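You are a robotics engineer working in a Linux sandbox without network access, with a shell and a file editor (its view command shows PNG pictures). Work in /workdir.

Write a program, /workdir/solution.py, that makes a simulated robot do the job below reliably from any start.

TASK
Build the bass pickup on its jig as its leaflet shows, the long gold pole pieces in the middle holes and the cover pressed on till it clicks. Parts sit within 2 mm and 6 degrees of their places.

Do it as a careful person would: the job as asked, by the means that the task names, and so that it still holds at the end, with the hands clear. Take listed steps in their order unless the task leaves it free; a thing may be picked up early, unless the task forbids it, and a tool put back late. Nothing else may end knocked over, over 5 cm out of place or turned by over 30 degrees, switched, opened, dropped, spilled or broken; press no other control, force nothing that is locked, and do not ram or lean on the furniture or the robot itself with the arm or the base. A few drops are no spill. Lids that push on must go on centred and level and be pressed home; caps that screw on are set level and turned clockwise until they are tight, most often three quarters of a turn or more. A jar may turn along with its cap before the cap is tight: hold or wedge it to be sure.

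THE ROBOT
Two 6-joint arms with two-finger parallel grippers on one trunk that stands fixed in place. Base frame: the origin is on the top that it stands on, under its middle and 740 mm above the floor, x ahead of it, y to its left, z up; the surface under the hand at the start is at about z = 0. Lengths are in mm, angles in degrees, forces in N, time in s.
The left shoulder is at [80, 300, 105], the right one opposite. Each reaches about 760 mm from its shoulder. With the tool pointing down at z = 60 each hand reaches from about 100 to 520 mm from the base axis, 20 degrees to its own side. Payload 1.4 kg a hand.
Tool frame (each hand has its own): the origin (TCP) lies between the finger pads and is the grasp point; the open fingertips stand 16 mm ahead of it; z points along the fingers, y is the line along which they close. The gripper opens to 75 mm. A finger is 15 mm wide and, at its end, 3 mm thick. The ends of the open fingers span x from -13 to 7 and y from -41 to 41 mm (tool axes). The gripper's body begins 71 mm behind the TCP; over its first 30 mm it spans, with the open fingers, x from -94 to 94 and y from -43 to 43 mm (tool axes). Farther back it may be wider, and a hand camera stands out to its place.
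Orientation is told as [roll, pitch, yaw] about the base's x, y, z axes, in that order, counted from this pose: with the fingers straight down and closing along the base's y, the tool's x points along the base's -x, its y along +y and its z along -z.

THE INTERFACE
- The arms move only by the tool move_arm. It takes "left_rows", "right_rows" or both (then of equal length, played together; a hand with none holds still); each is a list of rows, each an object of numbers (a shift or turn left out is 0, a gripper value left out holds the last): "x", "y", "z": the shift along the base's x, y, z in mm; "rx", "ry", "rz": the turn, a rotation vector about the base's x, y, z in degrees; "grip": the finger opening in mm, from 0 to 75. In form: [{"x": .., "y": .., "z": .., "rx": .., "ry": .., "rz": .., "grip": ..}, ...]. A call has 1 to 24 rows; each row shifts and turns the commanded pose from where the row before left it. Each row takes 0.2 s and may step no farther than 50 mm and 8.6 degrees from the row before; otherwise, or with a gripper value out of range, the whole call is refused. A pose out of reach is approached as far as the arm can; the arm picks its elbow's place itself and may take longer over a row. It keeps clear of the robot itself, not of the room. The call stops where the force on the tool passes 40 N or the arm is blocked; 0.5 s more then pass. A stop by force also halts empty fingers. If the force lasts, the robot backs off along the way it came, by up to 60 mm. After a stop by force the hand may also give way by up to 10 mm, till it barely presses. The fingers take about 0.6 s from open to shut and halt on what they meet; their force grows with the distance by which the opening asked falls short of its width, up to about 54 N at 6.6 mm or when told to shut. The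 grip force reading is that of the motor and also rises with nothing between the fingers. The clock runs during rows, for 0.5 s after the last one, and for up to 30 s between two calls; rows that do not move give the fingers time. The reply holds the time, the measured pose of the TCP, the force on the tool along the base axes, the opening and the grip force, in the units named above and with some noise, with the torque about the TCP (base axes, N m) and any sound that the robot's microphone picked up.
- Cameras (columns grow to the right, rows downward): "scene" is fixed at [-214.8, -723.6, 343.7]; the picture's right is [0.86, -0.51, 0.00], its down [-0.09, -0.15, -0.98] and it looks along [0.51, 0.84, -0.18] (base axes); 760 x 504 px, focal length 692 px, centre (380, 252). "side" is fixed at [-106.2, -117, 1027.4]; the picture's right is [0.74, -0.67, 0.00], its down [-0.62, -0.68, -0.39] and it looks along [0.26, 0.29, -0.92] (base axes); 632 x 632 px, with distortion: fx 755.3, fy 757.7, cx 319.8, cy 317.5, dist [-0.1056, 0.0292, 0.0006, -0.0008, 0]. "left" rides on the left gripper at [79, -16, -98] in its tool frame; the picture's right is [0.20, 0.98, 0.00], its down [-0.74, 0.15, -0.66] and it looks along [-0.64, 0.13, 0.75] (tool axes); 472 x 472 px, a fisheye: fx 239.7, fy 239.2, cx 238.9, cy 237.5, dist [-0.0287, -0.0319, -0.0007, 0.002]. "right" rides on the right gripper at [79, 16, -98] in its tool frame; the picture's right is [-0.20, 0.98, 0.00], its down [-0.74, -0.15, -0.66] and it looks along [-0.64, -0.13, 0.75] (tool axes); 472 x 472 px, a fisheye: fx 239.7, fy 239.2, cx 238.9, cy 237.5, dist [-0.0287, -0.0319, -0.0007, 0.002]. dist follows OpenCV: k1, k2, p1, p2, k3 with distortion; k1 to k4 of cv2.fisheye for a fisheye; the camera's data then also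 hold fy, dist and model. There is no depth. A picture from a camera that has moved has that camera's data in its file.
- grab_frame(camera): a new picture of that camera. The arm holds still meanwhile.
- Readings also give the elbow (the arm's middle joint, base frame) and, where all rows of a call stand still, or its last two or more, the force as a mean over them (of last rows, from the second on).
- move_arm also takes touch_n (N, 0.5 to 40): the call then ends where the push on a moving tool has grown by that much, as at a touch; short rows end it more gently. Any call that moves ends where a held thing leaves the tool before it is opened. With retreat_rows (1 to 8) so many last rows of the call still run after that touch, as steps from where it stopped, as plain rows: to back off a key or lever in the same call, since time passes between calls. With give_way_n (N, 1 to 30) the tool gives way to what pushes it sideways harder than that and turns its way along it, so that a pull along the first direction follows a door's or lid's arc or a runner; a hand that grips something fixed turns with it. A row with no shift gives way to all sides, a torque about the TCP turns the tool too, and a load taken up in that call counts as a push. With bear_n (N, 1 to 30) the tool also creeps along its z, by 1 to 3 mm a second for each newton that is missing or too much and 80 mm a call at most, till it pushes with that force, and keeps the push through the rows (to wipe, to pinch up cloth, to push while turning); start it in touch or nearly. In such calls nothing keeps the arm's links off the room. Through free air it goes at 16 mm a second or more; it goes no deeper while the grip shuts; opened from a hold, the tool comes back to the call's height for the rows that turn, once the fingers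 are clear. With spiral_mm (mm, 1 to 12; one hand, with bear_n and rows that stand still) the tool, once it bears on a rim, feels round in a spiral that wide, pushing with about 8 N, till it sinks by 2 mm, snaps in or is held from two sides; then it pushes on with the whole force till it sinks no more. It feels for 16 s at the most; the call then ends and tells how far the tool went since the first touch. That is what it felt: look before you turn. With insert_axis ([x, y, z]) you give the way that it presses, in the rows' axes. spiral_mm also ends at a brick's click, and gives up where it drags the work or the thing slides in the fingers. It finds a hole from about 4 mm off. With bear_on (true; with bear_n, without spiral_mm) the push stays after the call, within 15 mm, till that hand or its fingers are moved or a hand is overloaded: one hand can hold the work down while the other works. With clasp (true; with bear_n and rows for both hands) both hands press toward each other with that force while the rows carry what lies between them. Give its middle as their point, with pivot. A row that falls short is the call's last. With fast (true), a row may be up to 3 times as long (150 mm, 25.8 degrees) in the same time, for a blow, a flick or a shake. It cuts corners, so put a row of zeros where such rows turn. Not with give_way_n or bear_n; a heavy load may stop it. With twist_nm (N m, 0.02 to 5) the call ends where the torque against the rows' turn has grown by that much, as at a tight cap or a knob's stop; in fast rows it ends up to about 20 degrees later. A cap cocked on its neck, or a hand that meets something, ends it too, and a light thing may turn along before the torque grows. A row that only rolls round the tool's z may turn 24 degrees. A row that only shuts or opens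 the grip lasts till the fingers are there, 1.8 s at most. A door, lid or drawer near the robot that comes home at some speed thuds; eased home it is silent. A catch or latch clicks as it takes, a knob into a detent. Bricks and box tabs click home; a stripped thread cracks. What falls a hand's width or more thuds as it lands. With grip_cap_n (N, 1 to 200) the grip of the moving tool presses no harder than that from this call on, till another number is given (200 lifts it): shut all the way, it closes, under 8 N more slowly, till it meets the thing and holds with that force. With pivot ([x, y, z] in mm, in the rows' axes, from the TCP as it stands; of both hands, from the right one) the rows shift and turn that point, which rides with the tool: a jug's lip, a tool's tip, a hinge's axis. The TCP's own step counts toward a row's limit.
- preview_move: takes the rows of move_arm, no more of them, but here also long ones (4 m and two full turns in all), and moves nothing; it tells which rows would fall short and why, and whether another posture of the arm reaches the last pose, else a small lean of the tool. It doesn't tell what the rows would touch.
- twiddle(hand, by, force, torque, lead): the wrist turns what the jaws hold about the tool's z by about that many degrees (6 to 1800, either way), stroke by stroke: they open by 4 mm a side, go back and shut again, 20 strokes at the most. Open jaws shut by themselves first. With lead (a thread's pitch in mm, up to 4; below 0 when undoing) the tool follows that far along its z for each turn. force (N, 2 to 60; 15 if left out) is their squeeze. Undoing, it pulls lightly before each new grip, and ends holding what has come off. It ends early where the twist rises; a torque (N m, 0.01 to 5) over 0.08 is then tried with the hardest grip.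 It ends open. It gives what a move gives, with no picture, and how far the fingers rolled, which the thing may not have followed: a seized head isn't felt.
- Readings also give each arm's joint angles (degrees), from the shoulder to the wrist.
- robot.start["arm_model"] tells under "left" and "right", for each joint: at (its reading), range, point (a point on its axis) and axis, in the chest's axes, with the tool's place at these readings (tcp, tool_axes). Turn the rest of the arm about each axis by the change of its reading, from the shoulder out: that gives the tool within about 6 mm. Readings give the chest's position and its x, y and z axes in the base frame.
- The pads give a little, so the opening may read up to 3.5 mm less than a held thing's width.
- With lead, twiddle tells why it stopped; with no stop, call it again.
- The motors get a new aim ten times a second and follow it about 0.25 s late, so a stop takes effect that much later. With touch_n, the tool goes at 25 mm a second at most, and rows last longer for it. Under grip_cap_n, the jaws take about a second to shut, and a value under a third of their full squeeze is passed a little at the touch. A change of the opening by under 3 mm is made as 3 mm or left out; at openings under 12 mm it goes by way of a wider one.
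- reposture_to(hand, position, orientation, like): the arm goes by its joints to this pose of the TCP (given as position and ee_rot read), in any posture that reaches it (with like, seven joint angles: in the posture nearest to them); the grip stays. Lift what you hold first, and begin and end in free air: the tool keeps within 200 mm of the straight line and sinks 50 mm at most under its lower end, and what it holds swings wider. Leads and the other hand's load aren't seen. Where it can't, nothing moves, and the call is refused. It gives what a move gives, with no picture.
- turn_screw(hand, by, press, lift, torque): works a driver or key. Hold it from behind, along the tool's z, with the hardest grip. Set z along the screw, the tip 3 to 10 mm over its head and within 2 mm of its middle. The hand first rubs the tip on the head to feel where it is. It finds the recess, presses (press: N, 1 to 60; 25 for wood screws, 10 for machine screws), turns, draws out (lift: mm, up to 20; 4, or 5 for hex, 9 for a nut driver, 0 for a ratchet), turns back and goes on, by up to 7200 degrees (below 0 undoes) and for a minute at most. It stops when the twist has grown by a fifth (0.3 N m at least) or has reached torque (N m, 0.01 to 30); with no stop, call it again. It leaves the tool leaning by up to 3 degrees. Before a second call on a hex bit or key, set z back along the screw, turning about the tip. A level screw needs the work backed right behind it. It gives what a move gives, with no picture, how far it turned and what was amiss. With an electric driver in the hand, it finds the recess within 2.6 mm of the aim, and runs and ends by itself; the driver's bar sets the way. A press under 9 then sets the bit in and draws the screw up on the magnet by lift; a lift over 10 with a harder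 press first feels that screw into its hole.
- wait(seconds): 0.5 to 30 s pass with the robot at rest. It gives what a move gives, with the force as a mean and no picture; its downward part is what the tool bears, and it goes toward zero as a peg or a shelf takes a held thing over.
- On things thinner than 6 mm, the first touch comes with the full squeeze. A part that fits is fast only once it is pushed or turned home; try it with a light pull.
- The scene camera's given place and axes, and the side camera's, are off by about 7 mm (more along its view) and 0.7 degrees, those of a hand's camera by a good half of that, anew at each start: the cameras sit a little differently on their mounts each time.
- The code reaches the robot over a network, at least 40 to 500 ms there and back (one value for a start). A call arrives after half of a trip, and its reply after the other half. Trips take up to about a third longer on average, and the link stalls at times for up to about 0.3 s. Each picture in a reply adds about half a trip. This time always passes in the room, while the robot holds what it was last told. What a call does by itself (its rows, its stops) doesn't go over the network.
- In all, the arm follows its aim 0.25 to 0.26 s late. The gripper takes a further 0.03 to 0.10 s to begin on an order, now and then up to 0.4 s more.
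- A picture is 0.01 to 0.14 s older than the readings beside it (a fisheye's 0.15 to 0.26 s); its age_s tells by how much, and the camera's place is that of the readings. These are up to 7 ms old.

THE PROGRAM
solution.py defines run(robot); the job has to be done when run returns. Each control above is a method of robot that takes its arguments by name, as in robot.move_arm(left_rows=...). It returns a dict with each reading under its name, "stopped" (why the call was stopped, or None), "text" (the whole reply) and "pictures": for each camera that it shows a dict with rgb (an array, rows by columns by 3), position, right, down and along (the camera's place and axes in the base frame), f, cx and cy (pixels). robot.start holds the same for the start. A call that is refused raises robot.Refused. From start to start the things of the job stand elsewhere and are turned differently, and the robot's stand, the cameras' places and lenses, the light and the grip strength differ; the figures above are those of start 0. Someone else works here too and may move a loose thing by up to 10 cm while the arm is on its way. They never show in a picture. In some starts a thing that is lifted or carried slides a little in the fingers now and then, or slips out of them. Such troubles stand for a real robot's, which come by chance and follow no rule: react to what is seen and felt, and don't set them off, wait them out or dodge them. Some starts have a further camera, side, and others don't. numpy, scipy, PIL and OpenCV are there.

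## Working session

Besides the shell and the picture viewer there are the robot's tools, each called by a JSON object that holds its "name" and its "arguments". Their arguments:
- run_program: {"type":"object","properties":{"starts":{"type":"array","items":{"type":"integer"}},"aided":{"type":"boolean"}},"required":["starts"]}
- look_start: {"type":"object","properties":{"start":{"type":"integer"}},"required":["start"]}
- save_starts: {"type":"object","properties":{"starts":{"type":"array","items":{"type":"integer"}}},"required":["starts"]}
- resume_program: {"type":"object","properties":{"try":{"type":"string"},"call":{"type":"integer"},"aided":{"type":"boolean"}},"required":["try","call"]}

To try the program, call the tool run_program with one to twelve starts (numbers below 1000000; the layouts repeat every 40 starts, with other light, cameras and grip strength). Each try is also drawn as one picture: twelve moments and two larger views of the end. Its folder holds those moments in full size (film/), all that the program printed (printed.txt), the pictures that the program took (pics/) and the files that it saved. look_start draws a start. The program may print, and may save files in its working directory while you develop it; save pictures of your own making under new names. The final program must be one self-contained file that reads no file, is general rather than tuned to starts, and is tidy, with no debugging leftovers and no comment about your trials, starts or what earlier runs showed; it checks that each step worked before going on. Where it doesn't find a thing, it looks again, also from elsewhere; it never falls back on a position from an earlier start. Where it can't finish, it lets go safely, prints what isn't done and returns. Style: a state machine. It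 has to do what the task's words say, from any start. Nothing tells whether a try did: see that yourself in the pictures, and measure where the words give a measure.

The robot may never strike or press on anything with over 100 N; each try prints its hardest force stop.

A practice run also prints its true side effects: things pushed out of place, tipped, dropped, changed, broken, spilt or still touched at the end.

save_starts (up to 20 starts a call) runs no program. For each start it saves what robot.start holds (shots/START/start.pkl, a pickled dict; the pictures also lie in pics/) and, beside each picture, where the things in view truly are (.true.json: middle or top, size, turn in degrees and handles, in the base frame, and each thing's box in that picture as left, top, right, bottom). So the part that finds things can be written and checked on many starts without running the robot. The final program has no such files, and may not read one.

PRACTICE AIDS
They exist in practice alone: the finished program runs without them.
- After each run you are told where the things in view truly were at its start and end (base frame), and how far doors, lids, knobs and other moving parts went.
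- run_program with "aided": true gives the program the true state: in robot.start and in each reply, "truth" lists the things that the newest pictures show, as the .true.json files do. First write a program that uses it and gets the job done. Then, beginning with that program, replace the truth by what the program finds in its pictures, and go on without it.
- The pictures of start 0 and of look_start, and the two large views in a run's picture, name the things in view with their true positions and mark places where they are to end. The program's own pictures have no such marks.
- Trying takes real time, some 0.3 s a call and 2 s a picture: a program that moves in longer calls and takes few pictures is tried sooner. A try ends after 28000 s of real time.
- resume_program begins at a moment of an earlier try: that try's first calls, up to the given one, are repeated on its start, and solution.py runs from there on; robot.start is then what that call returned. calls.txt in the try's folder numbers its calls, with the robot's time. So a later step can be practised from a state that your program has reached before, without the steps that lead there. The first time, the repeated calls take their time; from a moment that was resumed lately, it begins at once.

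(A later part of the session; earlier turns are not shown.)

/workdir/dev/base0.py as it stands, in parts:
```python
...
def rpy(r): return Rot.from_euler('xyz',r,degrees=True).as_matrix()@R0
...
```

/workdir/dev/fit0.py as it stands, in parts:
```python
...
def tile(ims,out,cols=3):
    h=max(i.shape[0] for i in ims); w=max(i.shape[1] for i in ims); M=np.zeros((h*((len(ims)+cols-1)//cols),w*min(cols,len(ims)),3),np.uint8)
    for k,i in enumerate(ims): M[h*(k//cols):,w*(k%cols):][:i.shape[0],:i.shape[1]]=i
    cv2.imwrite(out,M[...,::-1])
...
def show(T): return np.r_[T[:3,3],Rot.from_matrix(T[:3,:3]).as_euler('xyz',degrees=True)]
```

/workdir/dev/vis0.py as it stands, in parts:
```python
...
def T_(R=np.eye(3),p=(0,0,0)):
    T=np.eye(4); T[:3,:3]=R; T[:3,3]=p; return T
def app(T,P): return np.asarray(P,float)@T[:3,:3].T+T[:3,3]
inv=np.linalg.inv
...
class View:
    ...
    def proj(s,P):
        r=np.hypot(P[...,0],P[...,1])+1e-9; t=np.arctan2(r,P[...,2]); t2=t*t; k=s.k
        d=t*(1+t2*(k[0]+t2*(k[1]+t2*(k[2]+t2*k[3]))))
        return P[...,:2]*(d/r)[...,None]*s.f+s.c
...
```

View /workdir/pics/a.png

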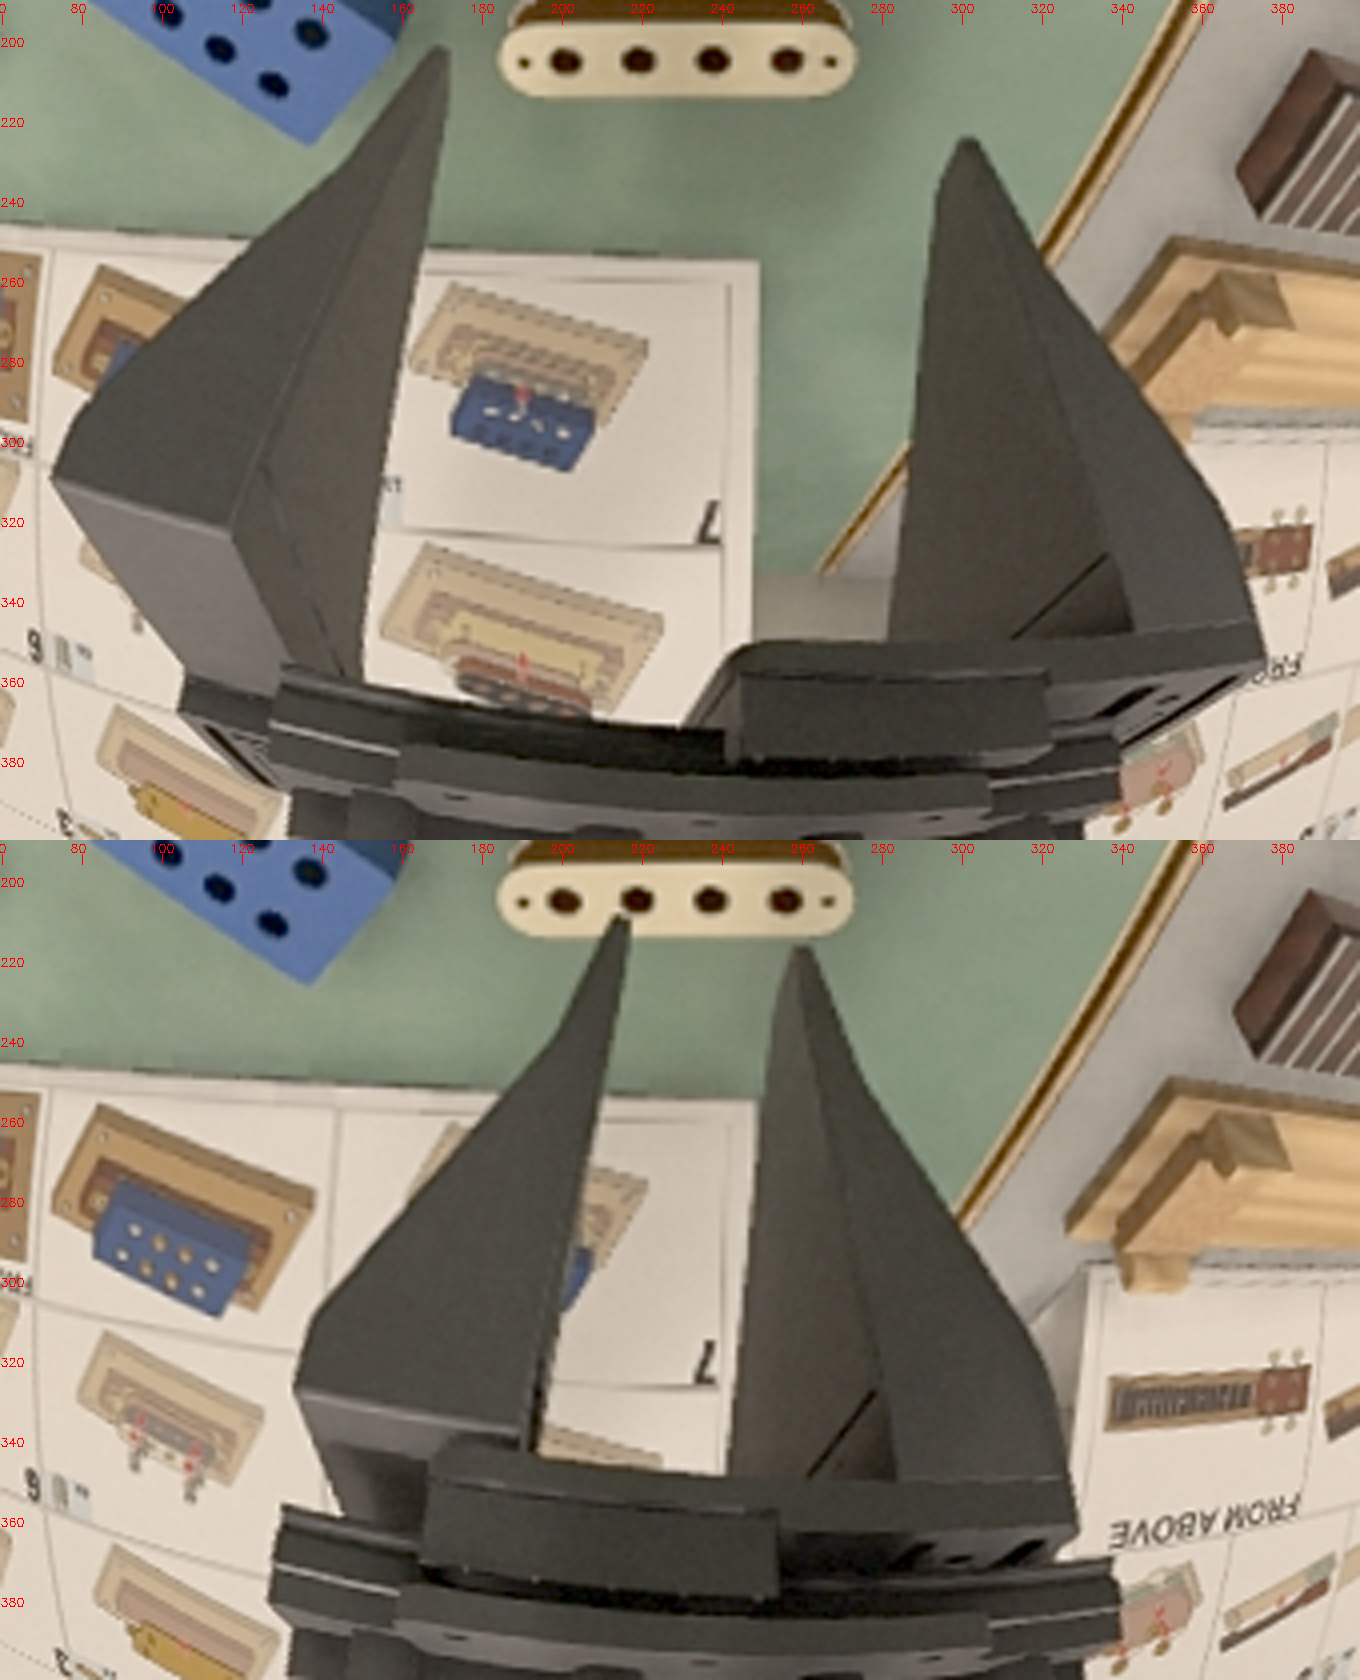

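```bash
cd /workdir; cat > /tmp/m.py <<'E'
exec(open('dev/base0.py').read()); exec(open('dev/vis0.py').read()); exec(open('dev/fit0.py').read())
from scipy.optimize import least_squares
Ms=[];tips=[]
for s in range(40):
    st=pickle.load(open(f'shots/{s}/start.pkl','rb')); v=View(st['pictures']['left'])
    Tt=T_(rpy(st['left_ee_rot']),st['left_position']); M=inv(Tt)@v.T; Ms.append(show(M))
    # tips
    g=cv2.GaussianBlur(v.img.max(2),(0,0),.6)
    if s<3: print(v.f,v.c,v.k)
Ms=np.array(Ms); print(Ms.mean(0),Ms.std(0))
print(Ms[:6])
L=pickle.load(open('runs/005_start1/log.pkl','rb'))
G=[View(o['pictures']['left']) for o in L if o['tag']=='grip']; v=G[0]
M=T_(Rot.from_euler('xyz',Ms[1,3:],degrees=True).as_matrix(),Ms[1,:3])
pts={'tip':[(169.5,201),(301.5,224),(215,208),(260,216)],'knee':[(146,233),(321,255),(199,240),(275,250)],'sh':[(80,293),(364,315),(138,309),(320,315)],
'baseL':[(73,309),None,(133.5,326),None],'baseLi':[(117,323),None,(191,338),None],'baseR':[None,(375,354),None,(329,362)],'back':[None,(294,238),None,(253,232)]}
for k,P in pts.items():
    def f(x): return np.concatenate([v.proj(app(inv(M),[x[0],x[3]+sg*(g/2+x[1]),x[2]]))-p for p,sg,g in zip(P,(-1,1,-1,1),(75,75,23,23)) if p]+[[x[3]*.1]])
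    r=least_squares(f,[7,2,0,0]); print(k,r.x,np.abs(r.fun).max())
print(pickle.load(open('shots/0/start.pkl','rb')).keys())
E
python /tmp/m.py
```

```text
[ 239.70  239.20] [ 238.90  237.50] [-0.03 -0.03 -0.00  0.00]
[ 239.70  239.20] [ 238.90  237.50] [-0.03 -0.03 -0.00  0.00]
[ 239.70  239.20] [ 238.90  237.50] [-0.03 -0.03 -0.00  0.00]
[ 78.53 -16.13 -97.58 -41.05   0.01  78.29] [ 0.77  0.67  0.35  0.05  0.05  0.05]
[[ 80.03 -15.95 -97.58 -41.05  -0.01  78.27]
 [ 78.96 -15.63 -97.61 -41.13   0.00  78.30]
 [ 77.52 -16.37 -97.63 -41.02   0.00  78.23]
 [ 77.80 -15.69 -97.57 -41.05  -0.03  78.34]
 [ 79.05 -17.00 -97.79 -41.03  -0.03  78.30]
 [ 79.78 -15.93 -97.68 -41.09   0.02  78.26]]
tip [ 3.03  1.46 12.81 -0.61] 0.5216939629001729
knee [  2.45   7.12 -13.85  -0.38] 2.3714455896713957
sh [  0.90  24.83 -52.24  -1.45] 7.105848470290596
baseL [  2.57  25.44 -63.45   0.00] 0.1331856061904091
baseLi [  5.06   4.84 -64.97   0.00] 0.15199624967669934
baseR [ -0.24  25.18 -70.24  -0.00] 0.9770225849215421
back [-7.53 -0.71 10.74 -0.00] 0.3545274052195566
dict_keys(['stopped', 'text', 'time_s', 'left_position', 'left_ee_rot', 'left_force', 'left_torque', 'left_grip_width', 'left_gripper_force', 'left_joint angles', 'left_elbow', 'right_position', 'right_ee_rot', 'right_force', 'right_torque', 'right_grip_width', 'right_gripper_force', 'right_joint angles', 'right_elbow', 'chest position', 'chest axes', 'pictures', 'arm_model'])
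```

```bash
cd /workdir; cat > /tmp/m.py <<'E'
exec(open('dev/base0.py').read()); exec(open('dev/vis0.py').read()); exec(open('dev/fit0.py').read())
L=pickle.load(open('runs/005_start1/log.pkl','rb'))
G=[View(o['pictures']['left']) for o in L if o['tag']=='grip']; v=G[0]
def ft(v): return np.clip((cv2.GaussianBlur(v.img.max(2),(0,0),.5)-45)/35,0,1).astype(np.float32)
f0=ft(v); out=[]; ims=[]
for s in range(40):
    st=pickle.load(open(f'shots/{s}/start.pkl','rb')); w=View(st['pictures']['left']); f=ft(w); o=[]
    for (u,vv) in((169,201),(301,224)):
        t=f0[vv-5:vv+18,u-12:u+12]; r=cv2.matchTemplate(f[vv-25:vv+38,u-32:u+32],t,cv2.TM_CCOEFF_NORMED); _,m,_,l=cv2.minMaxLoc(r); o+=[l[0]-20,l[1]-20,m]
    out.append(o+[*w.f,*w.c,w.k[0],st['left_grip_width']]); ims.append(w.rgb[180:260,140:330])
out=np.array(out); print(out[:12]); ok=(out[:,2]>.85)&(out[:,5]>.85); print(ok.sum(),out[ok].mean(0),out[ok].std(0)); d=out[ok][:,3]-out[ok][:,0]; print(d.mean(),d.std())
tile(ims,'pics/a.png',5)
E
python /tmp/m.py
```

```text
[[ -3.00   2.00   0.75  -7.00   1.00   0.95 239.70 239.20 238.90 237.50  -0.03  75.00]
 [  0.00   1.00   0.83   0.00   1.00   0.93 239.70 239.20 238.90 237.50  -0.03  75.10]
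 [  3.00  -9.00   0.89   3.00 -10.00   0.98 239.70 239.20 238.90 237.50  -0.03  75.10]
 [  2.00  -5.00   0.75   6.00  -4.00   0.86 239.70 239.20 238.90 237.50  -0.03  75.10]
 [ -4.00  -5.00   0.90   1.00  -4.00   0.92 239.70 239.20 238.90 237.50  -0.03  74.90]
 [  4.00  -6.00   0.86   1.00  -8.00   0.91 239.70 239.20 238.90 237.50  -0.03  75.00]
 [ -7.00 -12.00   0.87  -6.00 -12.00   0.90 239.70 239.20 238.90 237.50  -0.03  75.00]
 [  1.00  -8.00   0.85  -3.00  -7.00   0.98 239.70 239.20 238.90 237.50  -0.03  75.00]
 [ -4.00  -1.00   0.71   1.00   0.00   0.93 239.70 239.20 238.90 237.50  -0.03  75.00]
 [  0.00  -6.00   0.85   2.00  -6.00   0.91 239.70 239.20 238.90 237.50  -0.03  74.90]
 [  1.00  -9.00   0.89   3.00 -13.00   0.86 239.70 239.20 238.90 237.50  -0.03  75.00]
 [ -1.00  -5.00   0.90   2.00  -4.00   0.98 239.70 239.20 238.90 237.50  -0.03  74.90]]
25 [  1.60  -8.12   0.88   2.64  -8.40   0.93 239.70 239.20 238.90 237.50  -0.03  74.97] [ 4.03  3.56  0.01  3.12  3.33  0.04  0.00  0.00  0.00  0.00  0.00  0.05]
1.04 3.9036393276018724
```

View /workdir/pics/a.png

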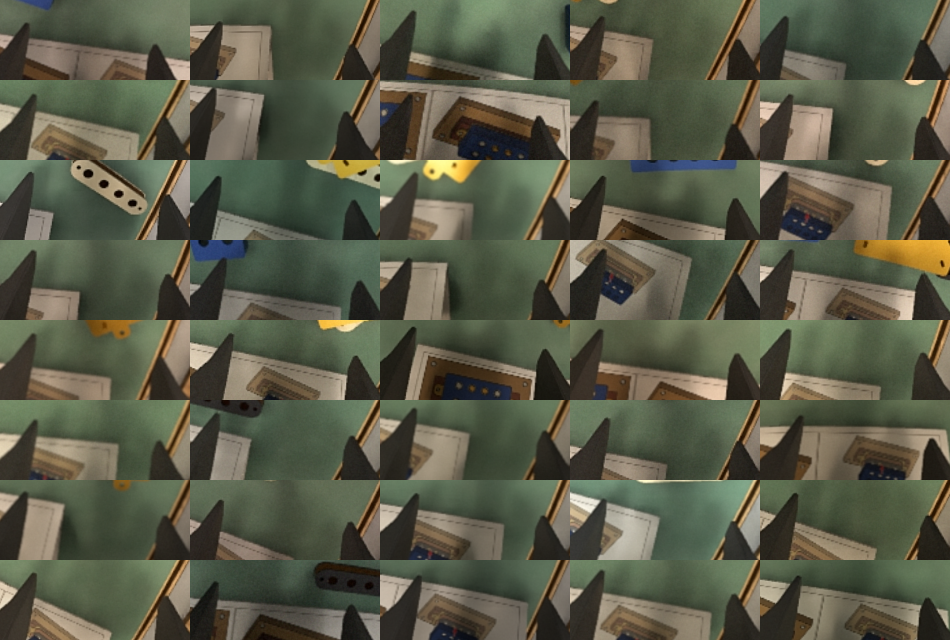

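```bash
mkdir -p /workdir/src; cd /workdir; cat > src/a_geometry.py <<'E'
"""Builds the bass pickup on its jig with the left arm and its hand camera.

Order of the leaflet: baseplate, cream coil (far side), black coil (near side), four short
silver poles (outer holes), four long gold poles (middle holes), cover pressed till it clicks.

The arm's readings are too coarse for these fits, so every fine move is steered by a picture
that shows both the part and its goal. Lengths are in mm, angles in degrees, poses are 4 x 4.
"""
import itertools
from collections import namedtuple
from functools import cached_property, lru_cache

import cv2
import numpy as np
from numpy.linalg import inv, norm
from scipy.spatial import ConvexHull
from scipy.spatial.transform import Rotation

# ------------------------------------------------------------------------------- geometry


def frame(position=(0, 0, 0), rotation=np.eye(3)):
    pose = np.eye(4)
    pose[:3, :3], pose[:3, 3] = rotation, position
    return pose


def shift(x=0, y=0, z=0):
    return frame((x, y, z))


def turn(axis, degrees):
    i, j = {'x': (1, 2), 'y': (2, 0), 'z': (0, 1)}[axis]
    c, s = np.cos(np.radians(degrees)), np.sin(np.radians(degrees))
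    pose = np.eye(4)
    pose[i, i], pose[i, j], pose[j, i], pose[j, j] = c, -s, s, c
    return pose


def twist(v):
    """The pose for a shift v[:3] and a rotation vector v[3:]."""
    return frame(v[:3], cv2.Rodrigues(np.radians(np.array(v[3:], float)))[0])


def untwist(pose):
    return np.r_[pose[:3, 3], Rotation.from_matrix(pose[:3, :3]).as_rotvec(degrees=True)]


def apply(pose, points):
    return np.asarray(points, float) @ pose[:3, :3].T + pose[:3, 3]


def unit(v):
    return v / (norm(v, axis=-1, keepdims=True) + 1e-12)


def tilt_of(pose):
    return np.degrees(np.arccos(np.clip(pose[2, 2], -1, 1)))


def yaw_of(pose):
    return np.degrees(np.arctan2(pose[1, 0], pose[0, 0]))


def levelled(pose):
    return shift(*pose[:3, 3]) @ turn('z', yaw_of(pose))


def nearest_half_turn(pose, like):
    """Of the two equal poses of a symmetric thing, the one that is turned as `like` is."""
    return pose if pose[:3, 0] @ like[:3, 0] >= 0 else pose @ turn('z', 180)


def ramp(value, low, high):
    return np.clip((value - low) / (high - low), 0, 1)


E
cat > src/b_shapes.py <<'E'
# --------------------------------------------------------------------------------- shapes


class Shape:
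    """What a rigid thing shows to a camera, and the room it takes.

    edges: points with their tangents; solids: convex bodies as planes; posts: round bodies
    (foot, top, radius), whose outline depends on the eye; spots: (colour, points on a face).
    """

    def __init__(self, edges=np.zeros((0, 6)), solids=(), posts=(), spots=()):
        self.edges, self.solids = edges, list(solids)
        self.posts, self.spots = list(posts), list(spots)

    def __add__(self, other):
        return Shape(np.vstack([self.edges, other.edges]), self.solids + other.solids,
                     self.posts + other.posts, self.spots + other.spots)

    def at(self, pose):
        return Shape(np.c_[apply(pose, self.edges[:, :3]), self.edges[:, 3:] @ pose[:3, :3].T],
                     [planes @ inv(pose) for planes in self.solids],
                     [(apply(pose, a), apply(pose, b), r) for a, b, r in self.posts],
                     [(colour, apply(pose, points)) for colour, points in self.spots])

    def outline(self, eye):
        found = [self.edges]
        for foot, top, radius in self.posts:
            if norm(eye - foot) < norm(eye - top):
                foot, top = top, foot
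            side = unit(np.cross(top - foot, eye - top))
            near = unit(np.cross(side, top - foot))
            found += [line(foot + s * radius * side, top + s * radius * side, 2, 0.5) for s in (-1, 1)]
            a = np.radians(np.linspace(-70, 70, 3 + int(1.5 * radius)))[:, None]
            spoke, tangent = np.cos(a) * near + np.sin(a) * side, np.cos(a) * side - np.sin(a) * near
            found += [np.c_[foot + radius * spoke, tangent], np.c_[top - radius * spoke, tangent]]
        return np.vstack(found)


def total(shapes):
    return sum(shapes, Shape())


def line(a, b, step=3.5, margin=1.5):
    a, b = np.array(a, float), np.array(b, float)
    length, tangent = norm(b - a), unit(b - a)
    along = np.linspace(margin, length - margin, max(2, round((length - 2 * margin) / step) + 1))
    return np.c_[a + along[:, None] * tangent, np.tile(tangent, (len(along), 1))]


def arc(x, y, z, radius, start=0, sweep=360):
    count = max(1, round(sweep / 360 * (6 + 1.7 * radius)))
    a = np.radians(start + sweep * (np.arange(count) + 0.5) / count)
    c, s = np.cos(a), np.sin(a)
    return np.c_[x + radius * c, y + radius * s, z + 0 * a, -s, c, 0 * a]


def hull(points):
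    return np.unique(ConvexHull(points).equations.round(4), axis=0)


def rounded(length, width, corner):
    """The corners of a polygon that follows a rectangle with round corners."""
    a = np.radians([q * 90 + k for q in range(4) for k in (0, 30, 60, 90)])
    centres = np.repeat([(1, 1), (-1, 1), (-1, -1), (1, -1)], 4, 0) * [length / 2 - corner, width / 2 - corner]
    return centres + corner * np.c_[np.cos(a), np.sin(a)]


def prism(polygon, bottom, top):
    return hull([(x, y, z) for x, y in polygon for z in (bottom, top)])


def slab(length, width, bottom, top, corner=0.0):
    x, y, edges = length / 2 - corner, width / 2 - corner, []
    for z in (bottom, top):
        for s in (-1, 1):
            edges.append(line((-x, s * width / 2, z), (x, s * width / 2, z)))
            if y > 2:
                edges.append(line((s * length / 2, -y, z), (s * length / 2, y, z)))
        if corner > 0:
            edges += [arc(sx * x, sy * y, z, corner, 90 * q, 90)
                      for q, (sx, sy) in enumerate([(1, 1), (-1, 1), (-1, -1), (1, -1)])]
    return Shape(np.vstack(edges), [prism(rounded(length, width, corner), bottom, top)])


def rings(centres, z, radius):
    return Shape(np.vstack([arc(x, y, z, radius) for x, y in centres]))


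def post(x, y, bottom, top, radius):
    return Shape(solids=[prism(rounded(2 * radius, 2 * radius, radius) + (x, y), bottom, top)],
                 posts=[(np.array([x, y, bottom], float), np.array([x, y, top], float), radius)])


def paint(colour, xs, ys, z):
    return Shape(spots=[(colour, np.array([(x, y, z) for x in xs for y in ys], float))])


def grid(xs, ys):
    return list(itertools.product(xs, ys))


HOLES = (-28.5, -9.5, 9.5, 28.5)
ROW, PIN = 12.0, 39.5
PLATE_THICKNESS, COIL_HEIGHT, COVER_HEIGHT, JIG_HEIGHT = 2.5, 16.0, 19.0, 25.0
POLE_RADIUS, POLE_CHAMFER, POLE_LENGTH = 4.75, 0.9, {'silver': 20.0, 'gold': 22.0}
RACK_SLOTS, RACK_FLOOR = grid((-60, -20, 20, 60), (-21, 21)), 6.0


def plate_shape():
    body = slab(100, 54, 0, PLATE_THICKNESS, 4)
    body.edges = body.edges[np.abs(body.edges[:, 1]) > 10]
    ear = Shape(np.vstack([arc(53.7, 0, z, 8.3, -90, 180) for z in (0, PLATE_THICKNESS)]))
    return (body + ear + ear.at(turn('z', 180)) + rings(grid((-56, 56), [0]), PLATE_THICKNESS, 2.25)
            + Shape(solids=[prism(rounded(124, 16.6, 8.3), 0, PLATE_THICKNESS)])
            + total(post(x, y, PLATE_THICKNESS, 14, 1.5) for x, y in grid((-PIN, PIN), (-ROW, ROW)))
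            + paint('brass', range(-45, 46, 15), (-22, 0, 22), PLATE_THICKNESS))


def coil_shape(colour):
    return (slab(92, 23, COIL_HEIGHT - 1.5, COIL_HEIGHT, 11.5) + slab(92, 23, 0, 1.5, 11.5)
            + Shape(solids=[prism(rounded(89, 20, 10), 0, COIL_HEIGHT)])
            + rings(grid(HOLES, [0]), COIL_HEIGHT, 5) + rings(grid((-PIN, PIN), [0]), COIL_HEIGHT, 2)
            + paint(colour, (-36, -19, 0, 19, 36), (-6, 6), COIL_HEIGHT))


def pole_shape(metal):
    return post(0, 0, POLE_CHAMFER, POLE_LENGTH[metal] - POLE_CHAMFER, POLE_RADIUS)


def rack_shape(metals):
    """The rack with the poles that `metals` names for its slots."""
    return (slab(155, 75, 0, 12) + paint('wood', range(-70, 71, 20), (-32, 0, 32), 12)
            + total(pole_shape(m).at(shift(x, y, RACK_FLOOR)) for (x, y), m in zip(RACK_SLOTS, metals) if m))


JIG = (slab(164, 92, 0, 10) + slab(132, 39, 10, JIG_HEIGHT) + rings(grid((-72, 72), (-36, 36)), 12.4, 3)
       + paint('brown', range(-48, 49, 16), (-12, 12), JIG_HEIGHT) + paint('wood', range(-60, 61, 20), (-40, 40), 10))
COVER = (slab(98, 52, 0, COVER_HEIGHT, 3.5) + rings(grid(HOLES, (-ROW, ROW)), COVER_HEIGHT, 5.4)
         + paint('blue', (-42, -19, 0, 19, 42), (-21, 0, 21), COVER_HEIGHT))

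Kind = namedtuple('Kind', 'shape colour size corner face')
KINDS = {
    'jig': Kind(JIG, 'brown', (132, 39), 0, JIG_HEIGHT),
    'baseplate': Kind(plate_shape(), 'brass', (106, 54), 10, 14),
    'cream coil': Kind(coil_shape('cream'), 'cream', (92, 23), 11.5, COIL_HEIGHT),
    'black coil': Kind(coil_shape('black'), 'black', (92, 23), 11.5, COIL_HEIGHT),
    'rack': Kind(rack_shape(()), 'wood', (155, 75), 0, 12),
    'cover': Kind(COVER, 'blue', (98, 52), 3.5, COVER_HEIGHT),
}

FINGER_TIP = 16.0
FINGER_CORNERS = np.array([(7, 0, 16), (7, 3, 16), (-6, 0, 16), (-6, 3, 16), (6, 25, -49), (9, 4, -62),
                           (6, 26, -71), (-94, 4, -71), (-94, 8, -71)], float)
PALM = hull(list(itertools.product((-94, 16), (-66, 66), (-64, -130))))


def both_fingers(points, opening):
    return [(points + (0, opening / 2, 0)) * (1, side, 1) for side in (-1, 1)]


@lru_cache(64)
def hand_solids(opening):
    return Shape(solids=[hull(corners) for corners in both_fingers(FINGER_CORNERS, opening)] + [PALM])


def hidden(points, eye, solids, margin=0.0):
    """Which points have a solid, grown by `margin`, between them and the eye."""
    result = np.zeros(len(points), bool)
    rays = points - eye
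    last = 1 - 0.5 / norm(rays, axis=1)
    for planes in solids:
        rate = rays @ planes[:, :3].T + 1e-9
        cross = -(planes[:, :3] @ eye + planes[:, 3] - margin) / rate
        enter = np.where(rate < 0, cross, 0).max(1)
        result |= enter < np.minimum(np.where(rate > 0, cross, 1).min(1), last)
    return result


def depth_in(points, solids):
    """How deep each point lies in the nearest solid; negative outside."""
    return np.max([-(points @ p[:, :3].T + p[:, 3]).max(1) for p in solids], axis=0)


E
cat > src/c_vision.py <<'E'
# --------------------------------------------------------------------------------- vision

# Ranges of (log green/red, log green/blue, log green), each counted from the green table top.
COLOURS = {
    'cream': ((-0.37, -0.12), (-0.10, 0.20), (0.05, 9)),
    'black': ((-0.42, -0.09), (-0.36, 0.02), (-9, -0.15)),
    'blue': ((-0.18, 9), (-9, -0.36), (-9, 9)),
    'wood': ((-0.60, -0.30), (0.08, 0.46), (-1.1, 9)),
    'brown': ((-0.95, -0.48), (-0.10, 0.32), (-1.4, 0.3)),
    'brass': ((-0.70, -0.08), (0.42, 9), (-1.2, 9)),
    'table': ((-0.09, 0.09), (-0.11, 0.11), (-9, 9)),
}
DIRECTIONS = 8

Sighting = namedtuple('Sighting', 'pose support colour seen')


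class View:
    """One fisheye picture, with the pose of the hand and of the camera in the room."""

    def __init__(self, picture, hand, mount, opening, table_tone=None):
        self.image = picture['rgb'].astype(np.float32)
        self.focal = np.array([picture['f'], picture['fy']])
        self.centre = np.array([picture['cx'], picture['cy']])
        self.lens = picture['dist']
        self.hand, self.mount, self.opening = hand, mount, opening
        logs = np.log(cv2.GaussianBlur(self.image, (0, 0), 0.8) + 6)
        tone = np.dstack([logs[..., 1] - logs[..., 0], logs[..., 1] - logs[..., 2], logs[..., 1]])
        green = tone[:300][(tone[:300] > (0.04, 0.05, np.log(45))).all(2)]
        enough = table_tone is None or len(green) > 8000
        self.table_tone = np.median(green, axis=0) if enough else table_tone
        self.tone = tone - self.table_tone
        self.cache = {}

    @property
    def camera(self):
        return self.hand @ self.mount

    @property
    def eye(self):
        return self.camera[:3, 3]

    def project(self, points):
        p = apply(inv(self.camera), points)
        radius = np.hypot(p[..., 0], p[..., 1]) + 1e-9
        angle = np.minimum(np.arctan2(radius, p[..., 2]), 1.4)
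        bent = angle * np.polyval([*self.lens[::-1], 1], angle ** 2)
        return p[..., :2] * (bent / radius)[..., None] * self.focal + self.centre

    def shows(self, points, blockers=(), margin=1.5):
        """Which points lie in the picture, clear of the fingers and of the blocking solids."""
        pixels = self.project(points)
        inside = ((norm(pixels - self.centre, axis=1) < 240) & (pixels.min(1) > 3)
                  & (pixels.max(1) < len(self.image) - 4))
        solids = hand_solids(round(self.opening, 1)).at(self.hand).solids + list(blockers)
        return inside & ~hidden(points, self.eye, solids, margin)

    def likeness(self, colour):
        """How well each pixel fits a colour, from 0 to 1."""
        if colour not in self.cache:
            low, high = np.array(COLOURS[colour], np.float32).T
            inside = np.minimum(self.tone - low, high - self.tone) / np.float32([0.08, 0.1, 0.25])
            self.cache[colour] = np.clip(inside.min(2) + 0.5, 0, 1).astype(np.float32)
        return self.cache[colour]

    def edge_maps(self, blur):
        """How much of an edge lies at each pixel, for each direction of its normal."""
        if blur not in self.cache:
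            if blur == 0:
                soft = np.sqrt(cv2.GaussianBlur(self.image, (0, 0), 1) + 10)
                gx, gy = (cv2.Sobel(soft, -1, *order, scale=1 / 8) for order in ((1, 0), (0, 1)))
                xx, xy, yy = (gx * gx).sum(2), (gx * gy).sum(2), (gy * gy).sum(2)
                scale = 1 / (xx + yy + 0.04)
                doubled = np.arange(DIRECTIONS) * 2 * np.pi / DIRECTIONS
                maps = [np.maximum(float(np.cos(a)) * (xx - yy) + float(np.sin(a)) * 2 * xy, 0) * scale
                        for a in doubled]
            else:
                maps = [cv2.GaussianBlur(m, (0, 0), blur) for m in self.edge_maps(0)]
            self.cache[blur] = np.array(maps)
        return self.cache[blur]

    @cached_property
    def smooth(self):
        return cv2.GaussianBlur(self.image, (0, 0), 0.6)

    def nearest_edges(self, pixels, normals, reach):
        """How far along its normal each pixel has a clear edge, and whether it has one."""
        steps = np.arange(-reach - 1, reach + 1.01, 0.5)
        across = normals[:, ::-1] * (-1, 1)
        profile = sum(sample(self.smooth, (pixels + side * across)[:, None] + steps[:, None] * normals[:, None],
                             cv2.INTER_CUBIC) for side in (-0.8, 0, 0.8)) / 3
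        slope = norm(profile[:, 2:] - profile[:, :-2], axis=2)
        peak = (slope[:, 1:-1] >= slope[:, 2:]) & (slope[:, 1:-1] >= slope[:, :-2])
        merit = peak * np.sqrt(slope[:, 1:-1]) * np.exp(-0.7 * (steps[2:-2] / reach) ** 2)
        best, rows = merit.argmax(1) + 1, np.arange(len(pixels))
        before, top, after = (slope[rows, best + k] for k in (-1, 0, 1))
        offset = steps[best + 1] + 0.25 * (before - after) / np.minimum(before - 2 * top + after, -1e-6)
        clear = (merit.max(1) > 0) & (top > 3 + 0.02 * profile.mean((1, 2)))
        return np.where(clear, offset, 0), clear


def sample(image, pixels, how=cv2.INTER_LINEAR):
    pixels = np.asarray(pixels, np.float32)
    return cv2.remap(image, pixels[..., 0], pixels[..., 1], how)


def visible_parts(view, shape, pose, blockers):
    """The edges and spots of a shape that the camera sees, and their share of what faces it."""
    eye = apply(inv(pose), view.eye)
    edges = shape.outline(eye)
    edges = edges[~hidden(edges[:, :3], eye, shape.solids, -0.15)]
    shown = view.shows(apply(pose, edges[:, :3]), blockers)
    spots = [(colour, points[view.shows(apply(pose, points), blockers) & ~hidden(points, eye, shape.solids, -0.15)])
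             for colour, points in shape.spots]
    return edges[shown], [s for s in spots if len(s[1])], shown.mean()


def image_edges(view, pose, edges):
    pixels = view.project(apply(pose, edges[:, :3]))
    tangents = unit(view.project(apply(pose, edges[:, :3] + 0.2 * edges[:, 3:])) - pixels)
    return pixels, tangents[:, ::-1] * (-1, 1)


def image_motion(view, pose, points):
    """The points' pixels, and how they move with each of the pose's six freedoms."""
    pixels = view.project(apply(pose, points))
    moved = [view.project(apply(pose @ twist(step), points)) for step in 0.01 * np.eye(6)]
    return pixels, (np.stack(moved, axis=-1) - pixels[..., None]) / 0.01


def lock_on(view, shape, guess, spread, blockers):
    """A coarse search around a guess: tries many poses and narrows in on the best."""
    chance, pose = np.random.default_rng(0), guess
    prior, scatter = np.asarray(spread, float), np.diag(np.square(spread))
    last = len(view.image) - 1
    for _ in range(7):
        edges, spots, _ = visible_parts(view, shape, pose, blockers)
        if len(edges) < 12:
            break
        edges = edges[::1 + len(edges) // 150]
        normals = image_edges(view, pose, edges)[1]
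        bins = np.rint(np.arctan2(normals[:, 1], normals[:, 0]) / np.pi * DIRECTIONS).astype(int) % DIRECTIONS
        pixels, motion = image_motion(view, pose, np.vstack([edges[:, :3]] + [s[1] for s in spots]))
        tries = chance.multivariate_normal(np.zeros(6), scatter, 900, method='cholesky')
        moves = (tries @ motion.reshape(-1, 6).T).reshape(len(tries), -1, 2)
        wander = moves.std(0).mean()
        if wander < 0.8:
            break
        u, v = np.clip(np.rint(pixels + moves), 0, last).astype(int).transpose(2, 0, 1)
        maps = view.edge_maps(3 if wander > 6 else 1.5 if wander > 2.5 else 0)
        merit = maps[bins, v[:, :len(edges)], u[:, :len(edges)]].mean(1)
        first = len(edges)
        for colour, points in spots:
            own = slice(first, first + len(points))
            merit += 0.25 * view.likeness(colour)[v[:, own], u[:, own]].sum(1) / (u.shape[1] - len(edges))
            first += len(points)
        merit -= 0.003 * (((untwist(inv(guess) @ pose) + tries) / prior) ** 2).sum(1)
        best = tries[np.argsort(-merit)[:25]]
        pose, scatter = pose @ twist(best.mean(0)), 0.9 * np.cov(best.T) + 0.1 * scatter
    return pose


def fit(view, shape, guess, spread, blockers=()):
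    """Fits a shape's edges to the picture; `spread` tells how unsure the guess is in each freedom."""
    pose = lock_on(view, shape, guess, spread, blockers)
    prior = np.diag(1 / np.square(spread))
    for reach in (3, 2.5, 2, 1.5):
        edges, spots, seen = visible_parts(view, shape, pose, blockers)
        if len(edges) < 12:
            return Sighting(guess, 0, 0, 0)
        pixels, normals = image_edges(view, pose, edges)
        offsets, clear = view.nearest_edges(pixels, normals, reach)
        gaps = pixels[None] - pixels[:, None]
        beside = np.abs((gaps * normals[:, None]).sum(2))
        crowded = ((beside > 0.8) & (beside < 3) & (norm(gaps, axis=2) < 4.5)
                   & (np.abs(normals @ normals.T) > 0.96)).any(1)
        trust = np.where(crowded, 0.2, 1.0)
        rates = (image_motion(view, pose, edges[:, :3])[1] * normals[..., None]).sum(1)
        strayed, step = untwist(inv(guess) @ pose), np.zeros(6)
        for _ in range(5):
            weights = trust * clear / (1 + ((offsets - rates @ step) / (reach / 4)) ** 2)
            step = np.linalg.solve(rates.T @ (rates * weights[:, None]) + prior,
                                   rates.T @ (weights * offsets) - prior @ strayed)
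        pose = pose @ twist(step)
    support = np.average(clear & (np.abs(offsets - rates @ step) < 0.7), weights=trust)
    matches = [sample(view.likeness(colour), view.project(apply(pose, points))[None])[0] for colour, points in spots]
    return Sighting(pose, support, np.concatenate(matches).mean() if matches else 1.0, seen)


MAP_STEP, MAP_TURNS = 2.5, range(0, 180, 9)


@lru_cache(None)
def templates(name):
    """A thing's top face from above at each turn: plus inside, minus in a band around it."""
    kind, result = KINDS[name], []
    half = int((np.hypot(*kind.size) / 2 + 9) / MAP_STEP)
    for yaw in MAP_TURNS:
        masks = []
        for grow in (-2, 4, 16):
            polygon = rounded(kind.size[0] + grow, kind.size[1] + grow, max(0, kind.corner + grow / 2))
            polygon = polygon @ turn('z', yaw)[:2, :2].T / MAP_STEP + half - 0.5 / 16
            mask = np.zeros((2 * half + 1, 2 * half + 1), np.float32)
            masks.append(cv2.fillConvexPoly(mask, np.rint(polygon * 16).astype(np.int32), 1, shift=4))
        band = masks[2] - masks[1]
        result.append(masks[0] / masks[0].sum() - band / band.sum())
    return result


def candidates(view, name, count=3):
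    """Level poses at which the colour of a thing forms its outline on the table."""
    kind, axis = KINDS[name], np.arange(-380, 380, MAP_STEP)
    middle = view.eye[:2] + 120 * view.camera[:2, 2]
    x, y = np.meshgrid(axis + middle[0], axis + middle[1])
    points = np.dstack([x, y, np.full_like(x, kind.face)])
    if 'shown' not in view.cache:
        steep = norm(points[..., :2] - view.eye[:2], axis=2) < 2.4 * view.eye[2]
        view.cache['shown'] = steep & view.shows(points.reshape(-1, 3)).reshape(x.shape)
    evidence = np.where(view.cache['shown'], sample(view.likeness(kind.colour), view.project(points)), 0.2)
    scores = np.array([cv2.filter2D(evidence.astype(np.float32), -1, t) for t in templates(name)])
    best, found = scores.max(0), []
    while len(found) < count and best.max() > 0.25:
        at = np.unravel_index(best.argmax(), best.shape)
        found.append(shift(x[at], y[at]) @ turn('z', MAP_TURNS[scores[:, at[0], at[1]].argmax()]))
        best[np.hypot(x - x[at], y - y[at]) < 35] = 0
    return found


E
cat > dev/lib.py <<'E'
import glob,pickle,json,time,sys,os
for _f in sorted(glob.glob('/workdir/src/[a-y]_*.py')): exec(compile(open(_f).read(),_f,'exec'))
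np.set_printoptions(precision=2,suppress=True,linewidth=190,floatmode='fixed',sign=' ')
def campose(p): return frame(p['position'],Rotation.from_matrix(np.array([p['right'],p['down'],p['along']]).T).as_matrix())
M0=frame((79.4,-16.4,-97.7),Rotation.from_euler('xyz',[-41.05,0,78.3],degrees=True).as_matrix())
def show(T): return np.r_[T[:3,3],Rotation.from_matrix(T[:3,:3]).as_euler('xyz',degrees=True)]
def tile(ims,out='/workdir/pics/a.png',cols=3):
    h=max(i.shape[0] for i in ims); w=max(i.shape[1] for i in ims); M=np.zeros((h*((len(ims)+cols-1)//cols),w*min(cols,len(ims)),3),np.uint8)
    for k,i in enumerate(ims): M[h*(k//cols):,w*(k%cols):][:i.shape[0],:i.shape[1]]=i
    cv2.imwrite(out,M[...,::-1])
def draw(v,items,sc=3,box=None,pad=14,gamma=1,text=None):
    P=[]
    for it in items:
        shape,pose=it[:2]; e=visible_parts(v,shape,pose,it[2] if len(it)>2 else ())[0]
        if len(e)==0: continue
        px,n=image_edges(v,pose,e); off,ok=v.nearest_edges(px,n,1.5); P.append((px,ok&(abs(off)<.7)))
    if box is None:
        A=np.vstack([p for p,o in P]); box=np.r_[np.maximum(A.min(0)-pad,0),np.minimum(A.max(0)+pad,472)].astype(int)
    im=(255*(v.image[box[1]:box[3],box[0]:box[2]]/255)**gamma).astype(np.uint8)
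    im=cv2.resize(im,None,fx=sc,fy=sc,interpolation=cv2.INTER_CUBIC)
    for px,ok in P:
        for p,o in zip((px-box[:2]+.5)*sc-.5,ok): cv2.circle(im,(int(round(p[0])),int(round(p[1]))),1,(0,255,255) if o else (255,0,255),-1)
    if text: cv2.putText(im,text,(3,14),0,.5,(255,255,0),1)
    return im
def truth(s):
    th={}
    for f in glob.glob(f'/workdir/shots/{s%40}/pics/*.true.json'):
        for t in json.load(open(f))['things']: th[t['name'] if 'pole' not in t['name'] else (t['name'],tuple(t['centre']))]=t
    return th
E
cat > /tmp/t.py <<'E'
exec(open('/workdir/dev/lib.py').read())
L=pickle.load(open('runs/005_start1/log.pkl','rb')); S=pickle.load(open('dev/shapes.pkl','rb'))
print({k:v for k,v in L[0]['pictures']['left'].items() if k!='rgb'})
MX=shift(3.7,.6,3.1)@M0; ims=[]
for tag,name in [('coil','cream coil'),('black','black coil'),('cover','cover'),('rack','rack'),('jig','jig'),('plate','baseplate')]:
    for i,o in enumerate([o for o in L if o['tag']==tag]):
        p=o['pictures']['left']; t0=time.time(); v=View(p,campose(p)@inv(M0),MX,75); c=candidates(v,name); t1=time.time()
        sh=KINDS[name].shape if name!='rack' else rack_shape(['gold']*2+['silver']*4+['gold']*2)
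        r=[fit(v,sh,g@shift(z=10*(name=='baseplate')),(6,6,8,3,3,4) if name!='baseplate' else (8,8,12,12,10,5)) for g in c]; b=max(r,key=lambda s:s.support*s.colour)
        print(tag,len(c),show(b.pose),np.array(b[1:]),np.array([s.support*s.colour for s in r]),'%.2f %.2f'%(t1-t0,time.time()-t1))
        if i in(0,2): ims.append(draw(v,[(sh,b.pose)],2.2 if tag in('jig','rack') else 3))
tile(ims,cols=3)
E
python /tmp/t.py
```

```text
{'position': array([ 366.20,  185.40,  139.40]), 'right': array([-0.94,  0.33,  0.03]), 'down': array([ 0.27,  0.72,  0.64]), 'along': array([ 0.19,  0.61, -0.77]), 'f': 239.7, 'cx': 238.9, 'cy': 237.5, 'fy': 239.2, 'dist': array([-0.03, -0.03, -0.00,  0.00]), 'model': 'fisheye', 'age_s': 0.186}
coil 3 [383.12 243.53  -1.87  -2.34  -1.19 103.61] [ 0.93  1.00  1.00] [ 0.93  0.38  0.31] 0.22 0.15
coil 3 [379.89 241.49  -1.05  -2.17  -0.84 102.97] [ 0.77  1.00  1.00] [ 0.77  0.41  0.44] 0.17 0.14
coil 3 [378.40 243.32  -1.70  -2.31   0.93 102.22] [ 0.88  1.00  1.00] [ 0.88  0.51  0.45] 0.18 0.13
coil 3 [378.04 246.18  -0.85  -0.65  -1.03 102.71] [ 0.92  0.90  1.00] [ 0.83  0.35  0.04] 0.17 0.14
black 3 [112.33  31.23   4.22   0.82  -0.75  85.97] [ 0.96  1.00  1.00] [ 0.38  0.96  0.12] 0.17 0.13
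black 3 [112.74  31.10   4.87   0.29  -1.62  85.88] [ 0.94  1.00  1.00] [ 0.94  0.10  0.48] 0.18 0.12
black 3 [111.15  28.54   5.26   2.65  -1.06  86.08] [ 0.96  1.00  1.00] [ 0.96  0.25  0.32] 0.18 0.15
black 3 [112.09  26.31   4.45   2.82  -0.84  86.17] [ 0.92  1.00  1.00] [ 0.92  0.42  0.40] 0.18 0.14
cover 3 [377.27 123.48  -2.10   1.76   0.54  57.25] [ 0.99  1.00  1.00] [ 0.99  0.39  0.28] 0.20 0.12
cover 3 [ 376.54  122.98    0.12    1.95    0.68   57.79] [ 0.99  1.00  1.00] [ 0.99  0.45  0.36] 0.20 0.13
cover 3 [ 376.74  120.12    0.81    1.87    0.93   57.80] [ 1.00  1.00  1.00] [ 1.00  0.33  0.51] 0.20 0.14
cover 3 [ 380.15  117.74    0.82    1.73    1.13   57.82] [ 0.99  1.00  0.97] [ 0.99  0.38  0.56] 0.20 0.14
rack 3 [349.33 -41.80  -0.20   0.99   2.10  19.11] [ 0.80  1.00  0.97] [ 0.80  0.35  0.34] 0.15 0.25
rack 3 [350.88 -40.66  -0.70   0.35   1.60  19.20] [ 0.82  0.98  0.85] [ 0.80  0.29  0.41] 0.14 0.22
rack 3 [349.71 -37.64   1.37   1.52   1.34  19.29] [ 0.72  1.00  0.99] [ 0.72  0.31  0.40] 0.14 0.25
jig 3 [257.68 120.92  -0.75   1.74  -1.06  92.00] [ 0.97  0.94  0.98] [ 0.91  0.63  0.54] 0.22 0.21
jig 3 [256.99 118.74   0.01   2.15  -0.89  92.08] [ 0.99  1.00  0.94] [ 0.99  0.65  0.67] 0.22 0.18
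jig 3 [257.72 116.30   0.89   2.66  -0.65  92.11] [ 0.99  1.00  0.99] [ 0.99  0.61  0.55] 0.22 0.19
jig 3 [259.74 114.79   0.93   2.44  -0.56  92.24] [ 0.98  1.00  1.00] [ 0.98  0.65  0.64] 0.22 0.20
jig 3 [260.85 115.29  -0.72   2.11  -0.55  92.19] [ 0.99  1.00  0.94] [ 0.99  0.61  0.62] 0.24 0.19
plate 3 [213.69 314.23  10.41 -10.61   3.32 152.33] [ 0.95  0.89  1.00] [ 0.85  0.85  0.29] 0.21 0.19
plate 3 [211.17 314.85  10.89 -11.07   2.65 151.98] [ 0.92  1.00  1.00] [ 0.92  0.92  0.29] 0.20 0.18
plate 3 [209.21 317.24  10.61 -10.86   2.67 151.86] [ 0.91  1.00  1.00] [ 0.91  0.90  0.28] 0.21 0.17
plate 3 [207.13 321.42   8.98 -10.71   2.16 152.04] [ 0.85  1.00  1.00] [ 0.85  0.33  0.47] 0.20 0.18
```

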